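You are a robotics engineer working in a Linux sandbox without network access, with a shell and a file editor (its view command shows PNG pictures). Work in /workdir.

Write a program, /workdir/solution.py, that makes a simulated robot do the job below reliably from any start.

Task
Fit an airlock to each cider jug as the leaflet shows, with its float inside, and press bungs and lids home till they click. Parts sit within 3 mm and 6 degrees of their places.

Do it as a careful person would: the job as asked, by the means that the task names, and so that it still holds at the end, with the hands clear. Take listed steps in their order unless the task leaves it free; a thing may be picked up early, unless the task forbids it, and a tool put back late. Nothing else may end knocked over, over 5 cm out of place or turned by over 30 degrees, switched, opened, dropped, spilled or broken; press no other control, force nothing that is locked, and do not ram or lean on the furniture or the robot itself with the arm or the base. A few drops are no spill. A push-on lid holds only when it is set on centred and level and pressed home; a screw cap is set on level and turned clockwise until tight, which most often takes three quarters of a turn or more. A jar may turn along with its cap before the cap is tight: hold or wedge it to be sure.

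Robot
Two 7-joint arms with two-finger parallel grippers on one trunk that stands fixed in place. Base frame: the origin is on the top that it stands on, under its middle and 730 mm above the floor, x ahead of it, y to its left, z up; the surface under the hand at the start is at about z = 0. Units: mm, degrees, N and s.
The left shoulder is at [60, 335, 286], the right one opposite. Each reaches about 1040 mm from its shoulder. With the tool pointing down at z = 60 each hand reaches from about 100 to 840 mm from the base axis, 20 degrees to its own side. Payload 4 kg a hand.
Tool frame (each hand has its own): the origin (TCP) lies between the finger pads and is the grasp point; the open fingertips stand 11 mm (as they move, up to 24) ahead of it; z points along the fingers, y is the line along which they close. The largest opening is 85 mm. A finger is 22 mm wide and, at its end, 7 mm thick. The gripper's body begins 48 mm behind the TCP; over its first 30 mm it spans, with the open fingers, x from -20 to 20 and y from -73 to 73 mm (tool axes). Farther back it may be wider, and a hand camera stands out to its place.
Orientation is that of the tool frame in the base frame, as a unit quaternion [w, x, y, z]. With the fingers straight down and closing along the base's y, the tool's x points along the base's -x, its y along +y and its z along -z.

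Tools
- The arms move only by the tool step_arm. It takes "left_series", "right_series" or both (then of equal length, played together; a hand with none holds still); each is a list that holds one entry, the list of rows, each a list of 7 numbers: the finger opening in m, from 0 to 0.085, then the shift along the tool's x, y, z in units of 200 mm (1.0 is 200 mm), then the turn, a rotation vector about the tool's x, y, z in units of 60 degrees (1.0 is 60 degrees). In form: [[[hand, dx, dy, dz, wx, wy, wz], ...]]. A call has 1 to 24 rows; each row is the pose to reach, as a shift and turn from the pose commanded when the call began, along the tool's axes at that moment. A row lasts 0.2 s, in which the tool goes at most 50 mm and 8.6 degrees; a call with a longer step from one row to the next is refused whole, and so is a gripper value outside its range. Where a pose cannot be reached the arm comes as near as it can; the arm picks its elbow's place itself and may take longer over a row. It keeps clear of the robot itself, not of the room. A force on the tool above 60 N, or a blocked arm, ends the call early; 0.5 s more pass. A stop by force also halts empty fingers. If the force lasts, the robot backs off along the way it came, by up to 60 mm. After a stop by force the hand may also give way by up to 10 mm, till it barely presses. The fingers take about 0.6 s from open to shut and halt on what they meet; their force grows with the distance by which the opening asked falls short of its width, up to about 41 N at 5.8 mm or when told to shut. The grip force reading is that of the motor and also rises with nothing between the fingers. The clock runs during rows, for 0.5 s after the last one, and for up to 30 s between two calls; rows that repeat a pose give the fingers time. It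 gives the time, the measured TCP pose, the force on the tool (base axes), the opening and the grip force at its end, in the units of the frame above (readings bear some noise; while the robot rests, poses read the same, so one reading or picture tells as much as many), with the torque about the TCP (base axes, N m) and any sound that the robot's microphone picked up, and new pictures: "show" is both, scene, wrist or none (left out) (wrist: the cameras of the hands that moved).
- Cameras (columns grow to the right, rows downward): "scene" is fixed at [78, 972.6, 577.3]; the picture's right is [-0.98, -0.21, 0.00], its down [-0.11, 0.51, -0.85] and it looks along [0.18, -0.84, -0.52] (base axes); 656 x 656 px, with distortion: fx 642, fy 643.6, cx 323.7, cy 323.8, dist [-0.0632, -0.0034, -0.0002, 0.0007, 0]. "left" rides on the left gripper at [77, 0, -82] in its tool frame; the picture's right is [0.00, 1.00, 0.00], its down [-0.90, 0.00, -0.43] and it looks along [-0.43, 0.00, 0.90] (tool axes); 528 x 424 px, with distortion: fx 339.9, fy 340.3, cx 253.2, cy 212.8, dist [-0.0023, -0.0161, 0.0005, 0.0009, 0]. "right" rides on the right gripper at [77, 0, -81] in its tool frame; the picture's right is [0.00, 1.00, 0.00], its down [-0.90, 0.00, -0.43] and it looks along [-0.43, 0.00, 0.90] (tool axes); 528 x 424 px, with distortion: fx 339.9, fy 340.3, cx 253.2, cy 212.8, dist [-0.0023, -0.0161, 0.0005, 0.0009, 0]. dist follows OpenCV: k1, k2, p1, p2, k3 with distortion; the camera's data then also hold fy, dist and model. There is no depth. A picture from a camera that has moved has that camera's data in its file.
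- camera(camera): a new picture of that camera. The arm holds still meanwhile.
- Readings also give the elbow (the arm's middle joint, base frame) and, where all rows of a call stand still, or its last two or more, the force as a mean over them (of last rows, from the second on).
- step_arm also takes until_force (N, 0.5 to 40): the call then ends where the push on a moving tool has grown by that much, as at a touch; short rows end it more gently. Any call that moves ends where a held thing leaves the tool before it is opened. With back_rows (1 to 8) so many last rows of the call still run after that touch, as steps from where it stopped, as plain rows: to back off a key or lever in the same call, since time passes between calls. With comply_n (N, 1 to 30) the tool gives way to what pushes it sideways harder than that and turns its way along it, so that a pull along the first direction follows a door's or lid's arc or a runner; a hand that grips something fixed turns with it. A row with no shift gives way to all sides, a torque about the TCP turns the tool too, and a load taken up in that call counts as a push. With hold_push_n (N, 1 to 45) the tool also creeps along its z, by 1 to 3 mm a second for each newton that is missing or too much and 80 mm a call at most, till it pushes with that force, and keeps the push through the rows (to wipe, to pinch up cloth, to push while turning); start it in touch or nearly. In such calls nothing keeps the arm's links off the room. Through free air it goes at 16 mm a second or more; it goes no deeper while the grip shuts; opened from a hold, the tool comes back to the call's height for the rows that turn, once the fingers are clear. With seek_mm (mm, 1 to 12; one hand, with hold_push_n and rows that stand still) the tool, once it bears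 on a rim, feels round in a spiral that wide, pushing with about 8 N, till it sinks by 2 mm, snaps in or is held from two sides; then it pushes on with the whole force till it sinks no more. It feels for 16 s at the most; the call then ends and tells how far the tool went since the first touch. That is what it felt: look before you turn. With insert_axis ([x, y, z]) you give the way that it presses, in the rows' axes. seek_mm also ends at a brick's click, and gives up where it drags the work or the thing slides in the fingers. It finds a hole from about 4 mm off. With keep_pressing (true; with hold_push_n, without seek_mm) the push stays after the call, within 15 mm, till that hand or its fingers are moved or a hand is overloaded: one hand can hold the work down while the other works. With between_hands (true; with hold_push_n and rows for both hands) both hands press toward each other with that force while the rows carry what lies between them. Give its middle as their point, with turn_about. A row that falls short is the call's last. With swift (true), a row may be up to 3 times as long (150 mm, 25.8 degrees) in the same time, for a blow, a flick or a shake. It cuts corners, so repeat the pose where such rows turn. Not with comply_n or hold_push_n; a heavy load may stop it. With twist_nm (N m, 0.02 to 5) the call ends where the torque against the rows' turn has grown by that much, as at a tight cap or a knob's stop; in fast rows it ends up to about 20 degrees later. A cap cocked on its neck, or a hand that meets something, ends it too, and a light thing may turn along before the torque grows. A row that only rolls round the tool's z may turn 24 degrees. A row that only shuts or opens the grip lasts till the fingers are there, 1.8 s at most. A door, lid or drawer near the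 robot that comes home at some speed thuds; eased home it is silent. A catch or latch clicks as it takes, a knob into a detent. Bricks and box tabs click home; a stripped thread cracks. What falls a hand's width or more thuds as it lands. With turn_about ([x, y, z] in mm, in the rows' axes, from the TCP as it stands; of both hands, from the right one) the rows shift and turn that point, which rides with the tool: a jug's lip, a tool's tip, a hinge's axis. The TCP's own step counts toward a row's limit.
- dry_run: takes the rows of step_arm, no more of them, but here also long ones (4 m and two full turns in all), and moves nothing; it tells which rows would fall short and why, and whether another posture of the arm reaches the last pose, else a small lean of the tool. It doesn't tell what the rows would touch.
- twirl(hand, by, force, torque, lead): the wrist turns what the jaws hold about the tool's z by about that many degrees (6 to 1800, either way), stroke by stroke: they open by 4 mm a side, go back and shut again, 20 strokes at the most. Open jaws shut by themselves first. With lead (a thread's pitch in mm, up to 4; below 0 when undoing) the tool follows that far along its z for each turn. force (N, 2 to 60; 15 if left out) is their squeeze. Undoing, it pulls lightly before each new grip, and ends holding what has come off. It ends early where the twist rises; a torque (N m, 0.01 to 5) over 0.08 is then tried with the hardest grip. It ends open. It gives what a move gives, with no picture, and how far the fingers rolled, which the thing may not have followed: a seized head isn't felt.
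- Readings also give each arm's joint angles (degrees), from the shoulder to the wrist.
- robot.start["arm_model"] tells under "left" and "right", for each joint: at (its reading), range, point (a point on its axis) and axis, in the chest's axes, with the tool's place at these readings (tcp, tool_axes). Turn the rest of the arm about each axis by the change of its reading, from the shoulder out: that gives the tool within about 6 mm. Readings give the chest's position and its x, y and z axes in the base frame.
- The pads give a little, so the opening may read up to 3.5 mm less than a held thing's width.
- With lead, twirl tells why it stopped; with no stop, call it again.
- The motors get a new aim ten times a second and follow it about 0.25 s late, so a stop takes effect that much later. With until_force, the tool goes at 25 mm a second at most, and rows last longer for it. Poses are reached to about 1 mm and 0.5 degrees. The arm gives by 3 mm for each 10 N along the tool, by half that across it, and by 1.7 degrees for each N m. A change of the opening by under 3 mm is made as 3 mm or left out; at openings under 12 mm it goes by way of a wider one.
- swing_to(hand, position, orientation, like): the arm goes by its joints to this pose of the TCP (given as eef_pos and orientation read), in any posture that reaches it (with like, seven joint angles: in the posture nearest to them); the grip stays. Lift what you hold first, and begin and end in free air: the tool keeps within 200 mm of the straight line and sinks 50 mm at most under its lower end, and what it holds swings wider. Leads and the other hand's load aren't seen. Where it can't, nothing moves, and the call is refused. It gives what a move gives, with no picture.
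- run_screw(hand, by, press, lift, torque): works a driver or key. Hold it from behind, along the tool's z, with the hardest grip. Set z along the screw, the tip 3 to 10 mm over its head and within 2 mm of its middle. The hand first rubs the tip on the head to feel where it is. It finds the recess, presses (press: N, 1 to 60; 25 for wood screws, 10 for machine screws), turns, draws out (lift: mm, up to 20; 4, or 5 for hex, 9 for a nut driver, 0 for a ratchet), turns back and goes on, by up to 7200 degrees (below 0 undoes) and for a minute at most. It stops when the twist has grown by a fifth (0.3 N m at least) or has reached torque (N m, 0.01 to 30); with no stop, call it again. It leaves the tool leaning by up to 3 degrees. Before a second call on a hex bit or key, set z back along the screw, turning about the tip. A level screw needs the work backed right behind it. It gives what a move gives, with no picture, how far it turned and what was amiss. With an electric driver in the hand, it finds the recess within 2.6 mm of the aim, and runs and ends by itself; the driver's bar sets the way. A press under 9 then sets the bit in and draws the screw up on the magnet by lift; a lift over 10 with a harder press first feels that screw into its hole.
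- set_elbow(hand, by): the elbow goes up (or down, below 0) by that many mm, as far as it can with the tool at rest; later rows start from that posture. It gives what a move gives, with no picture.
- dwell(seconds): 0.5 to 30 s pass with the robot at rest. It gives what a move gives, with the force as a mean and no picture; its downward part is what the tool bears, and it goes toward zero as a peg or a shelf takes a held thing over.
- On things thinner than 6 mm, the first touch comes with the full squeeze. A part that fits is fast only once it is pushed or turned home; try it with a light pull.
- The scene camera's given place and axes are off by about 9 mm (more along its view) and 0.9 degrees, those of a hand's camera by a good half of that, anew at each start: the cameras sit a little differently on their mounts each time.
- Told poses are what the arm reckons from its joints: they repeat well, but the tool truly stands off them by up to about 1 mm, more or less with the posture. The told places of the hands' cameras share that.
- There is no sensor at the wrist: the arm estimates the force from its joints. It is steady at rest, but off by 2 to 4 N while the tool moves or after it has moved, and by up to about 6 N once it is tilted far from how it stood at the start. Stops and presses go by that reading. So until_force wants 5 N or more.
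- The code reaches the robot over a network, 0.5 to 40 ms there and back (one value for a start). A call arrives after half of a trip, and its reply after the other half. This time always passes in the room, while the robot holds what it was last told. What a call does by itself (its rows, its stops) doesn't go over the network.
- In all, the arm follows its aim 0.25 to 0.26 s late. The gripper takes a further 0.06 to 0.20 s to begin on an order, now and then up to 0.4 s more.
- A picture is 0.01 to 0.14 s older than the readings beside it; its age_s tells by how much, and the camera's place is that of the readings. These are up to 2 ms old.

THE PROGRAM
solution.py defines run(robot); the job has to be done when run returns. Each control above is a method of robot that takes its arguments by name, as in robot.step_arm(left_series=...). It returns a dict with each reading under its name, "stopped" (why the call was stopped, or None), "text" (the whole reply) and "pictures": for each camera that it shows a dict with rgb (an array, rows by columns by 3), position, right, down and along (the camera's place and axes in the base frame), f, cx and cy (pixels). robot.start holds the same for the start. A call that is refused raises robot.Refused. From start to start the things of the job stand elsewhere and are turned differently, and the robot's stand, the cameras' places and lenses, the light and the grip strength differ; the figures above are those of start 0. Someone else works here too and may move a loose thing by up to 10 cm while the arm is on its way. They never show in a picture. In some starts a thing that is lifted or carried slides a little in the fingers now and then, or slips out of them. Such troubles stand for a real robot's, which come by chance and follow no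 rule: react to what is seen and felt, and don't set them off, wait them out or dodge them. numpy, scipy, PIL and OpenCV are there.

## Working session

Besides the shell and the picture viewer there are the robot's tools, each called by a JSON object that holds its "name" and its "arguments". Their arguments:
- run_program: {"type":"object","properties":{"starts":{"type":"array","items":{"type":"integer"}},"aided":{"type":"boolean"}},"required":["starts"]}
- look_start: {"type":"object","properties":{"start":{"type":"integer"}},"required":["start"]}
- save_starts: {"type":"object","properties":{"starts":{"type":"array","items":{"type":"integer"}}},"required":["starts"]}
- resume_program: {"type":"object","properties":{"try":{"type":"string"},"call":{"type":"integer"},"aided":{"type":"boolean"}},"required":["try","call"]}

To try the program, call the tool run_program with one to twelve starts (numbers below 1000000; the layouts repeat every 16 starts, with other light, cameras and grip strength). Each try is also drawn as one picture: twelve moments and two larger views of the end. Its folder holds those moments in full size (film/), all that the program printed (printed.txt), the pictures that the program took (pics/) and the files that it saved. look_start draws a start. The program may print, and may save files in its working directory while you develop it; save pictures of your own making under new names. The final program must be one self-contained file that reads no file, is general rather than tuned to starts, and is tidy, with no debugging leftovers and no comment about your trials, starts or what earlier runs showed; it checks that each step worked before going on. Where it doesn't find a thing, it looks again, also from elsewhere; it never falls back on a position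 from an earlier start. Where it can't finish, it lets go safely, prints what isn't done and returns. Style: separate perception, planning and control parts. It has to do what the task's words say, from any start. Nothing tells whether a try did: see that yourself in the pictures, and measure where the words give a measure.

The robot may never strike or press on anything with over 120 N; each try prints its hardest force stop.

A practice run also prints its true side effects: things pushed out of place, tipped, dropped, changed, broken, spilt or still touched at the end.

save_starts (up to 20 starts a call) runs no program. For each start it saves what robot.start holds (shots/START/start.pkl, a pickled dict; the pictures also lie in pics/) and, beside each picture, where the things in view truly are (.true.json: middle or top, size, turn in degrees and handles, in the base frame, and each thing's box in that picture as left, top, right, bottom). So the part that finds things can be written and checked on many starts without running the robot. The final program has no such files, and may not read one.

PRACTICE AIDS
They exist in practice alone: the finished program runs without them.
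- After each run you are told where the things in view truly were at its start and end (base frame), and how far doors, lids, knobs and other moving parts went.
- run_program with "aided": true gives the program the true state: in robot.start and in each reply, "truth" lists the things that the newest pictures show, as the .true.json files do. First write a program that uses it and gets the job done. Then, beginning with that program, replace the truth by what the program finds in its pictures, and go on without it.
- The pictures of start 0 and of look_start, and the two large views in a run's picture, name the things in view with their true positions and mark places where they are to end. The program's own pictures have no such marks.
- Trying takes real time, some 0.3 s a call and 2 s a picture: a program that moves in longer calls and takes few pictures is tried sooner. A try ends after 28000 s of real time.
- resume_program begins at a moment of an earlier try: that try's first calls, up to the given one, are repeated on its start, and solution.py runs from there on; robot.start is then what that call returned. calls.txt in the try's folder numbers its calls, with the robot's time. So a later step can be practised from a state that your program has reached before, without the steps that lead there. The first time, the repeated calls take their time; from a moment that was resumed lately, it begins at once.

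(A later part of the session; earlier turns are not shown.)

```bash
cd /workdir && ls -la dev dev/src dev/x && cat dev/src/00_head.py dev/src/10_geometry.py
```

```text
dev:
total 10156
drwxr-xr-x 4 agent agent    4096 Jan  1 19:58 .
drwxr-xr-x 7 agent agent    4096 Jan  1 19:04 ..
-rw-r--r-- 1 agent agent     293 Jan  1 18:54 cal3.pkl
-rw-r--r-- 1 agent agent     457 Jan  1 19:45 cal3b.pkl
-rw-r--r-- 1 agent agent    4175 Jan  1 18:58 geo.py
-rw-r--r-- 1 agent agent    2759 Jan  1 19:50 load.py
-rw-r--r-- 1 agent agent 2006819 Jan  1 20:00 m0.png
-rw-r--r-- 1 agent agent 2683482 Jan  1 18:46 m1.png
-rw-r--r-- 1 agent agent 2877402 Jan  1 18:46 m2.png
-rw-r--r-- 1 agent agent 2686416 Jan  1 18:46 m3.png
-rw-r--r-- 1 agent agent     792 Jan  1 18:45 montage.py
-rw-r--r-- 1 agent agent    2513 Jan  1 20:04 o1.txt
-rw-r--r-- 1 agent agent    2166 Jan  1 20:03 o2.txt
drwxr-xr-x 2 agent agent    4096 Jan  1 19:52 src
-rw-r--r-- 1 agent agent    1191 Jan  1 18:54 t1.py
-rw-r--r-- 1 agent agent    1022 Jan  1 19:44 t10.py
-rw-r--r-- 1 agent agent    1139 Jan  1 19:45 t11.py
-rw-r--r-- 1 agent agent    1735 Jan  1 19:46 t12.py
-rw-r--r-- 1 agent agent    1045 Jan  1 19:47 t13.py
-rw-r--r-- 1 agent agent     477 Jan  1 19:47 t14.py
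-rw-r--r-- 1 agent agent     928 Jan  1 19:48 t15.py
-rw-r--r-- 1 agent agent    1178 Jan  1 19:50 t16.py
-rw-r--r-- 1 agent agent    1048 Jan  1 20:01 t17.py
-rw-r--r-- 1 agent agent    1375 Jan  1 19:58 t18.py
-rw-r--r-- 1 agent agent     824 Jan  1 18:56 t2.py
-rw-r--r-- 1 agent agent     550 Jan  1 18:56 t3.py
-rw-r--r-- 1 agent agent     574 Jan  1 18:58 t4.py
-rw-r--r-- 1 agent agent    1337 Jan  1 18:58 t5.py
-rw-r--r-- 1 agent agent     768 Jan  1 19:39 t6.py
-rw-r--r-- 1 agent agent     919 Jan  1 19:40 t7.py
-rw-r--r-- 1 agent agent    2311 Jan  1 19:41 t8.py
-rw-r--r-- 1 agent agent    1002 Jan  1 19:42 t9.py
-rw-r--r-- 1 agent agent     321 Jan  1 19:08 vlog.py
-rw-r--r-- 1 agent agent     486 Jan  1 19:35 vs.py
-rw-r--r-- 1 agent agent     463 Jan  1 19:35 vs2.py
-rw-r--r-- 1 agent agent     761 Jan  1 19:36 vs3.py
drwxr-xr-x 2 agent agent    4096 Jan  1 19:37 x

dev/src:
total 56
drwxr-xr-x 2 agent agent  4096 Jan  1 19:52 .
drwxr-xr-x 4 agent agent  4096 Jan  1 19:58 ..
-rw-r--r-- 1 agent agent   494 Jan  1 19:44 00_head.py
-rw-r--r-- 1 agent agent 12680 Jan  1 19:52 10_geometry.py
-rw-r--r-- 1 agent agent 15390 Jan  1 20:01 20_vision.py
-rw-r--r-- 1 agent agent  8424 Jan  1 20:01 30_scene.py

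dev/x:
total 44
drwxr-xr-x 2 agent agent 4096 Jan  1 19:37 .
drwxr-xr-x 4 agent agent 4096 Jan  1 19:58 ..
-rw-r--r-- 1 agent agent 1395 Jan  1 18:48 e1.py
-rw-r--r-- 1 agent agent 1398 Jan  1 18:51 e2.py
-rw-r--r-- 1 agent agent 2176 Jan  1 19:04 e3.py
-rw-r--r-- 1 agent agent 1945 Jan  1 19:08 e4.py
-rw-r--r-- 1 agent agent 2485 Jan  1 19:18 e5.py
-rw-r--r-- 1 agent agent  640 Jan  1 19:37 e6.py
-rw-r--r-- 1 agent agent 1425 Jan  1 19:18 kin.py
-rw-r--r-- 1 agent agent 2740 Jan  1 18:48 lib0.py
-rw-r--r-- 1 agent agent  788 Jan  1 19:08 rec.py
"""Fit an airlock to each of three cider jugs: bungs, then bodies, then floats, then lids.

The file has five parts: geometry, perception, planning, control and the task itself.
Lengths are in mm, angles in degrees and forces in N, in the robot's base frame.
"""
from copy import copy
from dataclasses import dataclass, field, replace

import cv2
import numpy as np
from scipy.ndimage import maximum_filter
from scipy.optimize import least_squares
from scipy.spatial.transform import Rotation

# ======================================================================================
# Geometry: poses, solids and the shapes of the things and of the hand
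# ======================================================================================

X, Y, Z = np.eye(3)


def vec(*values):
    return np.array(values, float)


def length(v):
    return np.linalg.norm(v, axis=-1)


def unit(v):
    return v / np.maximum(length(v), 1e-9)[..., None]


def angle_between(a, b):
    return float(np.degrees(np.arccos(np.clip(unit(a) @ unit(b), -1, 1))))


def rotation(rotvec):
    return Rotation.from_rotvec(rotvec, degrees=True).as_matrix()


def rotvec_of(matrix):
    return Rotation.from_matrix(matrix).as_rotvec(degrees=True)


def heading(degrees):
    """The level unit vector at this angle from the base's x."""
    return vec(np.cos(np.radians(degrees)), np.sin(np.radians(degrees)), 0)


def axes_along(z, x_hint=None):
    """Axes (as columns) with this z, and x as near to the hint as it can be."""
    z = unit(z)
    if x_hint is None:
        x_hint = X if abs(z[0]) < 0.9 else Y
    x = unit(x_hint - z * (x_hint @ z))
    return np.stack([x, np.cross(z, x), z], axis=1)


def turn_onto(a, b):
    """The least rotation that takes direction a to direction b."""
    return rotation(unit(np.cross(a, b)) * angle_between(a, b))


@dataclass(frozen=True, eq=False)
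class Pose:
    p: np.ndarray
    R: np.ndarray = field(default_factory=lambda: np.eye(3))

    def __matmul__(self, other):
        return Pose(self.p + self.R @ other.p, self.R @ other.R)

    @property
    def z(self):
        return self.R[:, 2]

    def inverse(self):
        return Pose(-self.R.T @ self.p, self.R.T)

    def outer(self, points):
        """Points given in this frame, in the frame around it."""
        return points @ self.R.T + self.p

    def inner(self, points):
        """Points given in the frame around this one, in this frame."""
        return (points - self.p) @ self.R

    def shifted(self, shift):
        return Pose(self.p + shift, self.R)

    def turned(self, matrix, about):
        return Pose(about + matrix @ (self.p - about), matrix @ self.R)


@dataclass(frozen=True, eq=False)
class Solid:
    """A box with these half sizes, or with round=True the cylinder about z within it."""
    pose: Pose
    half: np.ndarray
    round: bool = False

    def distance(self, points):
        local = np.abs(self.pose.inner(points))
        if self.round:
            gap = np.stack([length(local[..., :2]), local[..., 2]], axis=-1) - self.half[1:]
        else:
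            gap = local - self.half
        return length(np.maximum(gap, 0)) + np.minimum(gap.max(axis=-1), 0)

    def entry(self, eye, rays):
        """How far each ray from the eye goes till it meets the solid (inf if it misses)."""
        normals, half = np.eye(3), self.half
        if self.round:
            normals = np.array([heading(a) for a in (0, 45, 90, 135)] + [Z])
            half = half[[0, 0, 0, 0, 2]]
        start = normals @ self.pose.inner(eye)
        slope = rays @ self.pose.R @ normals.T + 1e-12
        a, b = (-half - start) / slope, (half - start) / slope
        near, far = np.minimum(a, b).max(axis=-1), np.maximum(a, b).min(axis=-1)
        return np.where((near < far) & (far > 0), near, np.inf)

    def grown(self, margin):
        return replace(self, half=self.half + margin)

    def placed(self, pose):
        return replace(self, pose=pose @ self.pose)

    def skin(self, spacing):
        """Points all over the surface, about this far apart."""
        steps = [np.linspace(-1, 1, int(np.ceil(2 * h / spacing)) + 1) for h in self.half]
        grid = np.stack(np.meshgrid(*steps), axis=-1).reshape(-1, 3)
        grid = grid[np.abs(grid).max(axis=1) == 1]
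        if self.round:
            grid[:, :2] = unit(grid[:, :2]) * np.abs(grid[:, :2]).max(axis=1, keepdims=True)
        return self.pose.outer(grid * self.half)


def box(x, y, z):
    """The box that spans these three ranges."""
    spans = np.array([x, y, z], float)
    return Solid(Pose(spans.mean(axis=1)), np.ptp(spans, axis=1) / 2)


def cylinder(radius, z, x=0, y=0):
    return replace(box((x - radius, x + radius), (y - radius, y + radius), z), round=True)


def solids_of(things):
    return [solid for thing in things for solid in thing.solids]


def clearance(points, solids):
    """How far each point is from the nearest solid; below 0 inside one."""
    gaps = np.full(np.shape(points)[:-1], np.inf)
    for solid in solids:
        gaps = np.minimum(gaps, solid.distance(points))
    return gaps


def floor_height(place, solids):
    """The height of what a thing let down over this place would land on."""
    above = vec(*place[:2], 1000)
    return max([0.0] + [1000 - float(solid.entry(above, -Z)) for solid in solids])


@dataclass(frozen=True, eq=False)
class Curves:
    """Points on the curves that a thing shows in a picture, with their directions.

    look is 0 where the curve parts two shades, 1 for a bright line and -1 for a dark one.
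    """
    points: np.ndarray
    tangents: np.ndarray
    look: np.ndarray

    def __getitem__(self, index):
        return Curves(self.points[index], self.tangents[index], self.look[index])

    def seen_from(self, eye):
        return self


def joined(*curves):
    return Curves(*(np.concatenate([getattr(c, name) for c in curves])
                    for name in ("points", "tangents", "look")))


def line(a, b, spacing=2.5, look=0):
    a, b = vec(*a), vec(*b)
    n = max(1, round(length(b - a) / spacing))
    points = a + np.outer((np.arange(n) + 0.5) / n, b - a)
    return Curves(points, np.tile(unit(b - a), (n, 1)), np.full(n, look))


def ring(radius, z, x=0, y=0, spacing=2.5, look=0):
    a = np.linspace(0, 2 * np.pi, round(2 * np.pi * radius / spacing), endpoint=False)
    out = np.stack([np.cos(a), np.sin(a), 0 * a], axis=1)
    return Curves(vec(x, y, z) + radius * out, np.cross(Z, out), np.full(len(a), look))


def rectangle(x, y, z, spacing=6):
    corners = [(x[0], y[0], z), (x[1], y[0], z), (x[1], y[1], z), (x[0], y[1], z)]
    return joined(*(line(corners[i - 1], corners[i], spacing) for i in range(4)))


@dataclass(frozen=True, eq=False)
class Shape:
    """A turned part. Its frame has the origin at its foot and z towards its top."""
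    name: str
    profile: tuple      # corners of the outline, (radius, height), from the foot up
    marks: tuple = ()   # further rings: (radius, height, look, outward and upward facing)

    @property
    def height(self):
        return self.profile[-1][1]

    @property
    def radius(self):
        return max(r for r, _ in self.profile)

    @property
    def middle(self):
        return vec(0, 0, self.height / 2)

    @property
    def solids(self):
        """One cylinder for the wide top, and one for the narrow foot if there is one."""
        shoulder = min(h for r, h in self.profile if r == self.radius)
        top = cylinder(self.radius, (shoulder, self.height))
        if shoulder == 0:
            return (top,)
        return top, cylinder(max(r for r, h in self.profile if h < shoulder), (0, shoulder))

    def resting(self, place, axis):
        """The pose with this axis, its middle over the place and its lowest point level with it."""
        pose = Pose(-axis * self.height / 2, axes_along(axis))
        lowest = min(h * axis[2] - r * length(axis[:2]) for r, h in self.profile) + pose.p[2]
        return pose.shifted(place - lowest * Z)

    def seen_from(self, eye):
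        """The outline, creases and marks that an eye at this place sees."""
        corners = np.array([(0, 0), *self.profile, (0, self.height)], float)
        sides = np.diff(corners, axis=0)
        normals = unit(sides[:, ::-1] * vec(1, -1))

        def facing(points, normal, least=0.05):
            outward = normal[0] * unit(points * vec(1, 1, 0)) + normal[1] * Z
            return np.sum(outward * unit(eye - points), axis=1) > least

        curves = []
        for (r, h), below, above in zip(corners[1:], normals, normals[1:]):
            if below[0] * above[1] > below[1] * above[0]:
                edge = ring(r, h)
                a, b = facing(edge.points, below), facing(edge.points, above)
                curves.append(edge[(a != b) | (a & (below @ above < 0.3))])
        for (r0, h0), (r1, h1), (out, up) in zip(corners, corners[1:], normals):
            grazing = (r0 + up / max(out, 1e-6) * (h0 - eye[2])) / max(length(eye[:2]), 1e-6)
            if abs(grazing) < 0.95:
                for a in np.arctan2(eye[1], eye[0]) + vec(1, -1) * np.arccos(grazing):
                    way = heading(np.degrees(a))
                    curves.append(line(r0 * way + h0 * Z, r1 * way + h1 * Z))
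        curves = joined(*curves)
        sight = curves.points[:, None] + (unit(eye - curves.points)[:, None]
                                          * vec(2, 4, 7, 11, 16, 23, 32, 45)[:, None])
        outline = np.interp(sight[..., 2], corners[1:-1, 1], corners[1:-1, 0], left=0, right=0)
        curves = [curves[~np.any(length(sight[..., :2]) < outline - 0.7, axis=1)]]
        for r, h, look, normal in self.marks:
            mark = ring(r, h, look=look)
            curves.append(mark[facing(mark.points, normal, 0.25)])
        return joined(*curves)


UP, DOWN, OUT = (0, 1), (0, -1), (1, 0)
BUNG = Shape("bung", ((12, 0), (14.2, 4), (14.2, 14), (19.3, 14), (19.3, 26), (18.5, 27)),
             ((4.75, 25.3, 0, UP), (4.75, 0, 0, DOWN), (19.3, 26, 0, OUT)))
BODY = Shape("body", ((3.2, 0), (4.5, 5), (4.5, 32.5), (16.5, 32.5), (16.5, 90)),
             ((15.6, 90, 1, UP), (16.5, 60, -1, OUT)))
FLOAT = Shape("float", ((10.5, 0), (10.5, 35), (9.5, 36)), ((9.3, 0, 0, DOWN),))
LID = Shape("lid", ((19, 0), (19, 11), (18, 12)), ((19, 11, 0, OUT), (17.2, 0, 0, DOWN)))


@dataclass(frozen=True, eq=False)
class Prop:
    """A thing that stands on the table: the curves that it shows and the room it takes."""
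    name: str
    curves: Curves
    solids: tuple

    def seen_from(self, eye):
        return self.curves


@dataclass(eq=False)
class Thing:
    """A shape or a prop at a place."""
    model: object
    pose: Pose
    score: float = 0.0

    @property
    def solids(self):
        return [solid.placed(self.pose) for solid in self.model.solids]

    @property
    def middle(self):
        return self.pose.outer(self.model.middle)


JUGS = (-100, 0, 100)       # along the carrier
PLANK_Z, NECK_Z = 124.5, 152.0
BOARD_Z, RACK_Z, RACKED_BODY_Z, BENCH_Z = 9.0, 45.0, 13.0, 110.0
LEAFLET_SLOPE = 60.0

CARRIER = Prop("carrier", joined(rectangle((-162, 162), (-30, 30), PLANK_Z),
                                 *(ring(24.25, PLANK_Z, x, spacing=4) for x in JUGS)),
               (box((-162, 162), (-52, 52), (0, 118)), box((-162, 162), (-30, 30), (0, PLANK_Z)),
                *(cylinder(21, (0, NECK_Z), x) for x in JUGS)))
BOARD = Prop("board", rectangle((-85, 85), (-105, 105), BOARD_Z),
             (box((-85, 85), (-105, 105), (0, BOARD_Z)),))
RACK = Prop("rack", joined(rectangle((-75, 75), (-3, 88), RACK_Z), BOARD.curves,
                           *(ring(5.5, RACK_Z, *hole) for hole in ((-50, 65), (0, 20), (50, 65)))),
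            (*BOARD.solids, box((-75, 75), (-3, 88), (0, RACK_Z))))
BENCH = Prop("bench", joined(line((0, 0, BENCH_Z), (200, 0, BENCH_Z), 5),
                             line((0, 0, BENCH_Z), (0, 250, BENCH_Z), 5)),
             (box((0, 800), (0, 800), (0, BENCH_Z)), box((30, 800), (150, 800), (0, 240))))
LEAFLET = Prop("leaflet", rectangle((-210, 210), (4, 304), 0),
               (box((-210, 210), (0, 306), (-170, 0)),))

# The hand, in its tool frame.

PAD_HALF_WIDTH = 11.0
WIDE_OPEN = 85.0
CAMERA_MOUNT = Pose(vec(76.85, 0, -81.4), rotation(-25.48 * Y) @ rotation(90 * Z))


def fingertip(opening):
    """How far the fingertips stand ahead of the TCP: the fingers swing on an arc."""
    return np.sqrt(57.15 ** 2 - (opening / 2 - 4.9) ** 2) - 32.5


def finger_solids(opening):
    h, tip = opening / 2, fingertip(opening)
    solids = []
    for s in (1, -1):
        solids += [box((-11, 11), (s * h, s * (h + 7.5)), (tip - 38, tip)),
                   box((-9, 9), (s * (h + 7), s * (h + 13)), (tip - 40, tip - 6)),
                   box((-19.5, 19.5), (s * (h + 1), s * (h + 32)), (tip - 62, tip - 39))]
    return solids


def hand_solids(opening):
    span = max(opening / 2 + 32, 70)
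    return finger_solids(opening) + [
        box((-20, 20), (-span, span), (-100, -48)),
        cylinder(41, (-200, -100)),
        box((35, 104), (-23, 23), (-128, -82)),
        box((35, 87), (-46, 46), (-180, -133)),
        box((-58, -33), (-19, 19), (-126, -86))]
```

```bash
cd /workdir && cat dev/src/20_vision.py dev/src/30_scene.py
```

```text
# ======================================================================================
# Perception: pictures, the camera's true mount, and fitting shapes to edges
# ======================================================================================

class View:
    """A picture of a hand camera, undistorted, with the tool's pose when it was taken."""

    def __init__(self, picture, tcp, opening, mount, held=()):
        self.K = np.array([[picture["f"], 0, picture["cx"]],
                           [0, picture.get("fy", picture["f"]), picture["cy"]], [0, 0, 1]])
        rgb = np.asarray(picture["rgb"])
        self.size = rgb.shape[1::-1]
        maps = cv2.initUndistortRectifyMap(self.K, vec(*picture.get("dist", [0] * 5)), None,
                                           self.K, self.size, cv2.CV_32FC1)
        self.rgb = cv2.remap(rgb, *maps, cv2.INTER_LANCZOS4, borderMode=cv2.BORDER_REPLICATE)
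        smooth = cv2.GaussianBlur(self.rgb.astype(np.float32) / 255, (0, 0), 0.6)
        self.lab = cv2.cvtColor(smooth, cv2.COLOR_RGB2Lab)
        axes = np.stack([picture["right"], picture["down"], picture["along"]], axis=1)
        self.tool = Pose(tcp, Rotation.from_matrix(axes).as_matrix() @ CAMERA_MOUNT.R.T)
        self.opening, self.mount = opening, mount
        self.fingers = [s.grown(1.5).placed(self.tool) for s in finger_solids(opening)]
        self.held = [s.grown(1.0).placed(self.tool) for s in held]

    @property
    def camera(self):
        return self.tool @ self.mount

    def project(self, points):
        local = self.camera.inner(points)
        return (local @ self.K.T)[..., :2] / np.maximum(local[..., 2:], 1)

    def bearings(self, pixels):
        """The rays through these pixels, in the camera's frame."""
        return unit(np.insert(pixels, 2, 1, axis=-1) @ np.linalg.inv(self.K).T)

    def shows(self, points, screens=()):
        """Which points are in the picture and hidden neither by the hand nor by screens."""
        pixels, eye = self.project(points), self.camera.p
        seen = np.all((pixels > 4) & (pixels < vec(*self.size) - 5), axis=-1)
        rays, distance = unit(points - eye), length(points - eye)
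        for solid in (*self.fingers, *self.held, *screens):
            seen &= solid.entry(eye, rays) > distance
        return seen

    def sample(self, pixels):
        pixels = pixels.astype(np.float32)
        return cv2.remap(self.lab, pixels[..., 0], pixels[..., 1], cv2.INTER_CUBIC,
                         borderMode=cv2.BORDER_REPLICATE)


EDGE_CONTRAST = 3.0
LINE_CONTRAST = 1.5
LINE_WIDTH = 1.3


def trace(view, points, tangents, look, reach):
    """Look across the curve at each point for the nearest clear edge, within about reach px.

    Gives the curve's normals in the picture, the edges' offsets along them, and from
    0 to 1 how clear the edges are.
    """
    pixels = view.project(points)
    along = unit(view.project(points + 0.5 * tangents) - pixels)
    normals = along[:, ::-1] * vec(-1, 1)
    scale = view.K[0, 0] / np.median(length(points - view.camera.p))
    flank = int(np.clip(round(2 * (0.5 * LINE_WIDTH * scale + 1.2)), 3, 7))
    count = int(np.ceil(5 * reach)) + flank + 1
    offsets = 0.5 * np.arange(-count, count + 1)
    across = pixels[:, None] + normals[:, None] * offsets[:, None]
    profile = sum(view.sample(across + s * along[:, None]) for s in (-1.5, 0, 1.5)) / 3

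    def shifted(by):
        return profile[:, flank + by:profile.shape[1] - flank + by]

    step = length(shifted(2) - shifted(-2)) / (2 * EDGE_CONTRAST)
    rises = [look[:, None] * (shifted(0) - shifted(by))[..., 0] for by in (flank, -flank)]
    ridge = np.maximum(0.7 * np.minimum(*rises) + 0.15 * sum(rises), 0) / LINE_CONTRAST
    response = np.where(look[:, None] == 0, step, ridge)
    before, at, after = response[:, :-2], response[:, 1:-1], response[:, 2:]
    place = offsets[flank + 1:-flank - 1] + 0.25 * (after - before) / np.maximum(
        2 * at - before - after, 1e-6)
    clear = np.where((at >= before) & (at > after), at ** 2 / (at ** 2 + 1), 0)
    merit = clear * at ** 0.25 * np.exp(-0.5 * (np.clip(place, -99, 99) / reach) ** 2)
    best = np.arange(len(points)), merit.argmax(axis=1)
    return normals, np.where(clear[best] > 0, place[best], 0), clear[best]


def visible_curves(model, pose, view, screens=()):
    curves = model.seen_from(pose.inner(view.camera.p))
    curves = Curves(pose.outer(curves.points), curves.tangents @ pose.R.T, curves.look)
    return curves[view.shows(curves.points, screens)]


def fit(model, pose, views, slack, axes=np.eye(3), pivot=(0, 0, 0), reach=3.0, screens=()):
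    """Move a model from this pose till its curves lie on the edges in the views.

    slack tells how far off the pose may be: three shifts along these axes, and three
    turns about them, round the pivot (a point of the model).
    """
    freedom = np.kron(np.eye(2), axes) * np.asarray(slack, float)
    moved = np.zeros(6)
    for width in (*np.geomspace(reach, 0.8, 2 + int(np.ceil(2 * np.log2(reach / 0.8)))), 0.8):
        centre = pose.outer(vec(*pivot))
        normal_matrix, pull = np.eye(6), -moved
        for view in views:
            curves = visible_curves(model, pose, view, screens)
            if len(curves.look) < 5:
                continue
            normals, offsets, clear = trace(view, curves.points, curves.tangents, curves.look,
                                            width)
            pixels = view.project(curves.points)
            gain = np.stack([np.sum((view.project(curves.points + 0.1 * e) - pixels) * normals,
                                    axis=1) / 0.1 for e in (X, Y, Z)], axis=1)
            lever = np.radians(np.cross(curves.points - centre, gain))
            jacobian = np.hstack([gain, lever]) @ freedom
            weights = clear / (1 + (offsets / width) ** 2) ** 2 / max(width, 1.2) ** 2
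            normal_matrix += jacobian.T @ (jacobian * weights[:, None])
            pull = pull + jacobian.T @ (weights * offsets)
        step = np.linalg.solve(normal_matrix, pull)
        moved += step
        shift, turn = np.split(freedom @ step, 2)
        pose = pose.turned(rotation(turn), centre).shifted(shift)
    return pose


def support(model, pose, views, screens=()):
    """The share of the model's visible curves that the views show where they should be."""
    found = [np.zeros(15)]
    for view in views:
        curves = visible_curves(model, pose, view, screens)
        if len(curves.look) >= 5:
            _, offsets, clear = trace(view, curves.points, curves.tangents, curves.look, 1.0)
            found.append(clear * np.exp(-0.5 * (offsets / 0.8) ** 2))
    return float(np.concatenate(found).mean())


def matched_bearings(views):
    """Features that two views share: the views' numbers and the rays in their cameras."""
    sift = cv2.SIFT_create(contrastThreshold=0.015, enable_precise_upscale=True)
    features = []
    for view in views:
        keys, descriptors = sift.detectAndCompute(
            cv2.cvtColor(view.rgb, cv2.COLOR_RGB2GRAY), None)
        bearings = view.bearings(np.array([k.pt for k in keys]))
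        free = view.shows(view.camera.outer(400 * bearings))
        features.append((bearings[free], descriptors[free]))
    matches = []
    for i, (rays_i, descriptors_i) in enumerate(features):
        for j, (rays_j, descriptors_j) in enumerate(features[:i]):
            pairs = cv2.BFMatcher().knnMatch(descriptors_i, descriptors_j, k=2)
            matches += [(i, j, rays_i[m.queryIdx], rays_j[m.trainIdx])
                        for m, second in pairs if m.distance < 0.75 * second.distance]
    return [np.array(column) for column in zip(*matches)]


def pad_edges(opening):
    """The edges of the pads that stand against the background in the hand's own picture."""
    tip = fingertip(opening)
    return joined(*(edge for y in (opening / 2, -opening / 2) for edge in (
        line((-PAD_HALF_WIDTH, y, tip - 33), (-PAD_HALF_WIDTH, y, tip - 5), 1),
        line((-6, y, tip), (6, y, tip), 0.5))))


def calibrate(views):
    """The camera's true mount on the hand, from views taken with the same opening.

    Rays to the features that two views share must meet, which fixes how the camera is
    turned; the pads, which every picture shows, fix where it sits.
    """
    first, second, rays_a, rays_b = matched_bearings(views)
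    places = np.array([v.tool.p for v in views])
    turns = np.array([v.tool.R for v in views])
    focal = views[0].K[0, 0]

    def mount_at(x):
        return CAMERA_MOUNT @ Pose(x[:3], rotation(x[3:]))

    def misses(x):
        mount = mount_at(x)
        eyes = places + turns @ mount.p
        a = np.einsum("nij,nj->ni", turns[first], rays_a @ mount.R.T)
        b = np.einsum("nij,nj->ni", turns[second], rays_b @ mount.R.T)
        base = eyes[second] - eyes[first]
        normal_a, normal_b = np.cross(base, b), np.cross(base, a)
        return focal * np.sum(a * normal_a, 1) / np.hypot(length(normal_a), length(normal_b))

    def solve(x, scale, extra):
        return least_squares(lambda x: np.r_[misses(x), extra(x), scale * x / vec(*[5] * 3, *[0.5] * 3)],
                             x, loss="cauchy", f_scale=scale).x

    x = np.zeros(6)
    for scale in (5, 2, 0.7):
        x = solve(x, scale, lambda x: [])

    pads = copy(views[0])
    pads.lab = np.median([v.lab for v in views], axis=0)
    pads.tool = Pose(np.zeros(3))
    edges = pad_edges(pads.opening)
    for reach in (6, 3, 1):
        pads.mount = mount_at(x)
        normals, offsets, clear = trace(pads, edges.points, edges.tangents, edges.look, reach)
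        found = pads.project(edges.points) + normals * offsets[:, None]

        def pad_misses(x):
            pads.mount = mount_at(x)
            miss = np.sum((pads.project(edges.points) - found) * normals, axis=1)
            return np.tile(miss * clear, 12)

        x = solve(x, max(0.5, reach / 2), pad_misses)
    return mount_at(x)


def textured_points(views):
    """The places of the features that two views share."""
    first, second, a, b = matched_bearings(views)
    eyes = np.array([v.camera.p for v in views])
    turns = np.array([v.camera.R for v in views])
    a, b = np.einsum("nij,nj->ni", turns[first], a), np.einsum("nij,nj->ni", turns[second], b)
    normal, base = np.cross(a, b), eyes[second] - eyes[first]
    depth = np.sum(np.cross(base, b) * normal, axis=1) / np.maximum(length(normal) ** 2, 1e-9)
    meet = (length(normal) > 0.15) & (np.abs(np.sum(base * unit(normal), axis=1)) < 2)
    return (eyes[first] + a * depth[:, None])[meet & (depth > 50)]


class Plan:
    """Views laid onto parallel planes and averaged: only what lies in a plane stays sharp."""

    STEP = 1.5

    def __init__(self, views, x, y, frame=Pose(np.zeros(3))):
        self.views, self.frame = views, frame @ Pose(vec(x[0], y[0], 0))
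        self.size = int((x[1] - x[0]) / self.STEP), int((y[1] - y[0]) / self.STEP)
        self.masks = [self.usable(view) for view in views]
        self.layers = {}

    def usable(self, view):
        """Where a view sees the planes steeply enough, and not its own fingers."""
        columns, rows = np.meshgrid(*(np.arange(1.5, n, 4) for n in view.size))
        rays = view.bearings(np.stack([columns, rows], axis=-1)) @ view.camera.R.T
        good = view.shows(view.camera.p + 400 * rays) & (rays @ self.frame.z < -0.55)
        return cv2.resize(cv2.erode(good.astype(np.float32), np.ones((3, 3))), view.size)

    def average(self, z, measure):
        """The mean over the views of a measure of their colours, in the plane at height z."""
        total = np.zeros(self.size[::-1], np.complex64)
        weight = np.full(self.size[::-1], 0.5, np.float32)
        for view, mask in zip(self.views, self.masks):
            plane = view.camera.inverse() @ self.frame @ Pose(z * Z)
            warp = view.K @ np.column_stack([plane.R[:, :2] * self.STEP, plane.p])
            flags = cv2.INTER_LINEAR | cv2.WARP_INVERSE_MAP
            seen = cv2.warpPerspective(mask, warp, self.size, flags=flags)
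            seen *= (warp[2, 0] * np.arange(self.size[0]) + warp[2, 2]
                     + warp[2, 1] * np.arange(self.size[1])[:, None]) > 0
            left, top, width, height = cv2.boundingRect((seen > 0).astype(np.uint8))
            if min(width, height) > 8:
                area = np.s_[top:top + height, left:left + width]
                warp = warp @ np.array([[1, 0, left], [0, 1, top], [0, 0, 1]])
                lab = cv2.warpPerspective(view.lab, warp, (width, height), flags=flags)
                total[area] += measure(lab) * seen[area]
                weight += seen
        return total / weight

    @staticmethod
    def edge_directions(lab):
        """Edges as complex numbers: twice their direction, and up to 1 by their clearness."""
        gradient = (cv2.Sobel(lab, -1, 1, 0, scale=1 / 8)
                    + 1j * cv2.Sobel(lab, -1, 0, 1, scale=1 / 8))
        squares = gradient ** 2
        doubled = squares[..., 0] + squares[..., 1] + squares[..., 2]
        return doubled / (np.abs(doubled) + 2.0)

    def layer(self, z):
        if z not in self.layers:
            self.layers[z] = self.average(z, self.edge_directions)
        return self.layers[z]

    def peaks(self, scores, count, apart, shrink=1):
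        """The best separate places of a score map: (row, column, position)."""
        size = max(3, int(apart / self.STEP / shrink))
        rows, columns = np.nonzero((scores == maximum_filter(scores, size)) & (scores > 0))
        best = np.argsort(-scores[rows, columns])[:count]
        return [(r, c, (vec(c, r, 0) * shrink + (shrink - 1) / 2 * vec(1, 1, 0)) * self.STEP)
                for r, c in zip(rows[best], columns[best])]

    def search(self, curves, z, yaws, count, shrink=1):
        """The poses in the plane at height z at which flat curves match the edges best."""
        step = self.STEP * shrink
        layer = [cv2.resize(part, None, fx=1 / shrink, fy=1 / shrink, interpolation=cv2.INTER_AREA)
                 for part in (self.layer(z).real.copy(), self.layer(z).imag.copy())]
        half = int(length(curves.points[:, :2]).max() / step) + 2
        scores = []
        for yaw in yaws:
            points, tangents = (v @ rotation(yaw * Z).T for v in (curves.points, curves.tangents))
            kernel = np.zeros((2 * half + 1,) * 2, np.complex64)
            cells = np.round(points[:, 1::-1].T / step).astype(int) + half
            np.add.at(kernel, tuple(cells), -(tangents[:, 0] + 1j * tangents[:, 1]) ** 2)
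            scores.append(sum(cv2.filter2D(part, -1, weights / len(points),
                                           borderType=cv2.BORDER_CONSTANT)
                              for part, weights in zip(layer, (kernel.real, kernel.imag))))
        best = np.argmax(scores, axis=0)
        return [self.frame @ Pose(place, rotation(yaws[best[r, c]] * Z))
                for r, c, place in self.peaks(np.max(scores, axis=0), count, 20, shrink)]

    def blobs(self, has_colour, z, radius):
        """The places at height z where patches of a colour lie."""
        share = self.average(z, has_colour).real.copy()
        share = cv2.GaussianBlur(share, (0, 0), 0.5 * radius / self.STEP)
        return [self.frame.outer(place)
                for _, _, place in self.peaks(share - 0.3, 60, 1.5 * radius)]


# ======================================================================================
# Perception: finding the props and the parts
# ======================================================================================

TABLE_X, TABLE_Y = (20, 760), (-740, 900)
LEVEL = (4, 4, 1.5, 0, 0, 2)


def best_fit(model, poses, views, slack, reach, **how):
    """The best supported of the fits that begin at these poses, or None without any."""
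    fits = [fit(model, pose, views, slack, reach=reach, **how) for pose in poses]
    things = [Thing(model, pose, support(model, pose, views, how.get("screens", ())))
              for pose in fits]
    return max(things, key=lambda thing: thing.score, default=None)


def find_carrier(plan):
    poses = plan.search(CARRIER.curves, PLANK_Z, np.arange(0, 180, 2.0), 3, shrink=3)
    return best_fit(CARRIER, poses, plan.views, LEVEL, 5)


def find_leaflet(views, others):
    """The leaflet's print gives many points on its leaning face; its outline does the rest."""
    points = textured_points(views)
    points = points[(points[:, 2] > 20) & (points[:, 2] < 270) & (clearance(points, others) > 25)]
    feet = []
    for yaw in np.arange(0, 360, 1.0):
        face = rotation(yaw * Z) @ rotation(LEAFLET_SLOPE * X)
        depths = points @ face[:, 2]
        close = np.abs(depths - depths[::3, None]) < 3
        feet += [(row.sum(), face, points[row]) for row in close[np.argsort(-close.sum(1))[:1]]]
    count, face, on_face = max(feet, key=lambda foot: foot[0], default=(0, None, None))
    if count < 12:
        return None
    middle = np.median(on_face, axis=0)
    middle += face[:, 2] * np.median((on_face - middle) @ face[:, 2])
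    frame = Pose(middle - face[:, 1] * middle[2] / face[2, 1], face)
    poses = [frame @ Pose(x * X) for x in range(-200, 201, 2)]
    ranked = sorted(poses, key=lambda pose: -support(LEAFLET, pose, views))
    return best_fit(LEAFLET, ranked[:3], views, (4, 4, 0, 0, 0, 1), 4)


def find_props(views):
    """The carrier, the two boards, the leaflet and the bench, as far as they are seen."""
    plan = Plan(views, TABLE_X, TABLE_Y)
    block = RACK.curves[RACK.curves.points[:, 2] == RACK_Z]
    rack = best_fit(RACK, plan.search(block, RACK_Z, np.arange(0, 360, 4.0), 3, shrink=2),
                    views, LEVEL, 5)
    boards = [pose for pose in plan.search(BOARD.curves, BOARD_Z, np.arange(0, 180, 3.0), 12, 3)
              if rack is None or length(pose.p - rack.pose.p) > 150]
    found = [find_carrier(plan), rack, best_fit(BOARD, boards[:3], views, LEVEL, 5),
             best_fit(BENCH, plan.search(BENCH.curves, BENCH_Z, [0], 2, shrink=2), views,
                      (4, 4, 1, 0, 0, 0), 5)]
    props = [thing for thing in found if thing and thing.score > 0.35]
    leaflet = find_leaflet(views, solids_of(props))
    return {thing.model.name: thing for thing in (*props, leaflet) if thing}


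def chroma(lab):
    return np.hypot(lab[..., 1], lab[..., 2])


def hue(lab):
    return np.degrees(np.arctan2(lab[..., 2], lab[..., 1]))


def is_red(lab):
    return (chroma(lab) > 38) & (hue(lab) > 20) & (hue(lab) < 47)


def is_orange(lab):
    return (chroma(lab) > 42) & (hue(lab) > 46) & (hue(lab) < 72)


def is_pale(lab):
    return (chroma(lab) < 19) & (lab[..., 0] > 25)


COLOURS = {BUNG: is_orange, BODY: is_pale, FLOAT: is_pale, LID: is_red}
LEAST_SUPPORT = {BUNG: 0.42, BODY: 0.22, FLOAT: 0.3, LID: 0.42}


def colour_share(part, views, screens=()):
    """The share of the part's face that has its colour in the views."""
    core = part.solids[0]
    points = replace(core, half=0.6 * core.half).skin(6)
    hits = [np.zeros(10)]
    for view in views:
        seen = view.shows(points, screens)
        if seen.any():
            hits.append(COLOURS[part.model](view.sample(view.project(points[None, seen]))[0]))
    return float(np.concatenate(hits).mean())


def overlaps(part, solids):
    return clearance(np.vstack([solid.skin(5) for solid in part.solids]), solids).min() < -3.5


def leaning(tilt, yaw):
    return np.cos(np.radians(tilt)) * Z + np.sin(np.radians(tilt)) * heading(yaw)


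def guesses(shape, plan, solids):
    """Rough poses that are worth a fit, in groups: one group for each spot of the plan."""
    groups = []
    if shape in (BUNG, LID):
        tilts = {BUNG: ((63, 20), (90, 20)), LID: ((25, 60), (155, 90), (90, 20))}[shape]
        axes = [Z, -Z] + [leaning(tilt, yaw) for tilt, step in tilts for yaw in range(0, 360, step)]
        for place in plan.blobs(COLOURS[shape], shape.height / 2 + 8, shape.radius):
            place[2] = floor_height(place, solids)
            if place[2] < RACK_Z + 5 and clearance(place + 25 * Z, solids) > 5:
                groups.append([shape.resting(place, axis) for axis in axes])
        return groups[:8]
    top = ring(shape.radius - 0.5, 0, spacing=1.5)
    stands = [(0, Z), (BOARD_Z, Z)]
    if shape is BODY:
        stands += [(RACKED_BODY_Z, Z), (0, -Z), (BOARD_Z, -Z)]
    for floor, axis in stands:
        level = floor + 2 * shape.solids[0].half[2] if axis[2] < 0 else floor + shape.height
        groups += [[shape.resting(pose.p + floor * Z, axis)]
                   for pose in plan.search(top, level - 0.5, [0], 6 if axis[2] > 0 else 2)]
    lying = shape.resting(np.zeros(3), X)
    outline = shape.seen_from(lying.inner(2000 * Z))
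    outline = Curves(lying.outer(outline.points), outline.tangents @ lying.R.T, outline.look)
    yaws = np.arange(0, 360 if shape is BODY else 180, 7.5)
    for floor in (0, BOARD_Z):
        groups += [[pose.shifted(floor * Z) @ lying]
                   for pose in plan.search(outline, floor + shape.radius, yaws, 10)]
    return [group for group in groups if not overlaps(Thing(shape, group[0]), solids)]


def nearest_views(point, views, screens, count):
    showing = [view for view in views if view.shows(point, screens)]
    return sorted(showing, key=lambda view: length(view.camera.p - point))[:count]


def settle(shape, poses, views, screens):
    """Fit a part to the views from the likeliest of these poses; None if it isn't there."""
    views = nearest_views(poses[0].outer(shape.middle), views, screens, 5)
    if len(views) < 2 or colour_share(Thing(shape, poses[0]), views, screens) < 0.3:
        return None
    how = dict(pivot=shape.middle, screens=screens)
    if len(poses) > 3:
        rough = [best_fit(shape, [pose], views[:2], (3, 3, 1, 3, 3, 6), 3, **how) for pose in poses]
        poses = [thing.pose for thing in sorted(rough, key=lambda thing: -thing.score)[:3]]
    part = best_fit(shape, poses, views, (3, 3, 2, 2, 2, 5), 3, **how)
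    if part.score < LEAST_SUPPORT[shape] or colour_share(part, views, screens) < 0.5:
        return None
    return part


def closed_top(part, views, screens):
    """Above 0 if a float's top is its closed end, below 0 if not; near 0 if the views can't tell.

    The hollow end is much darker than the wall beside it.
    """
    votes = []
    for sign, centre in ((1, part.pose.outer(FLOAT.height * Z)), (-1, part.pose.p)):
        for view in views:
            sight = unit(view.camera.p - centre)
            facing = sign * part.pose.z @ sight
            face = centre + 4 * unit(sight - part.pose.z * (sight @ part.pose.z))
            if facing > 0.25 and view.shows(face, screens):
                wall = np.vstack([part.middle, part.pose.outer(ring(9.8, 0).points) + centre - part.pose.p])
                lightness = view.sample(view.project(np.vstack([face, wall]))[None])[0, :, 0]
                ratio = lightness[0] / np.percentile(lightness[1:], 90)
                votes.append(sign * facing * np.clip((ratio - 0.6) / 0.2, -1, 1))
    return float(np.sum(votes))


def upside_down(part):
    return Thing(part.model, part.pose.turned(rotation(180 * part.pose.R[:, 0]), part.middle),
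                 part.score)


def find_parts(shape, plan, others):
    """The loose parts of this shape that the plan shows among other things, best seen first."""
    screens = solids_of(others)
    fits = [settle(shape, poses, plan.views, screens) for poses in guesses(shape, plan, screens)]
    parts = []
    for part in sorted(filter(None, fits), key=lambda part: -part.score):
        if not overlaps(part, screens + solids_of(parts)):
            if shape is FLOAT and closed_top(part, plan.views, screens) < 0:
                part = upside_down(part)
            parts.append(part)
    return parts
```

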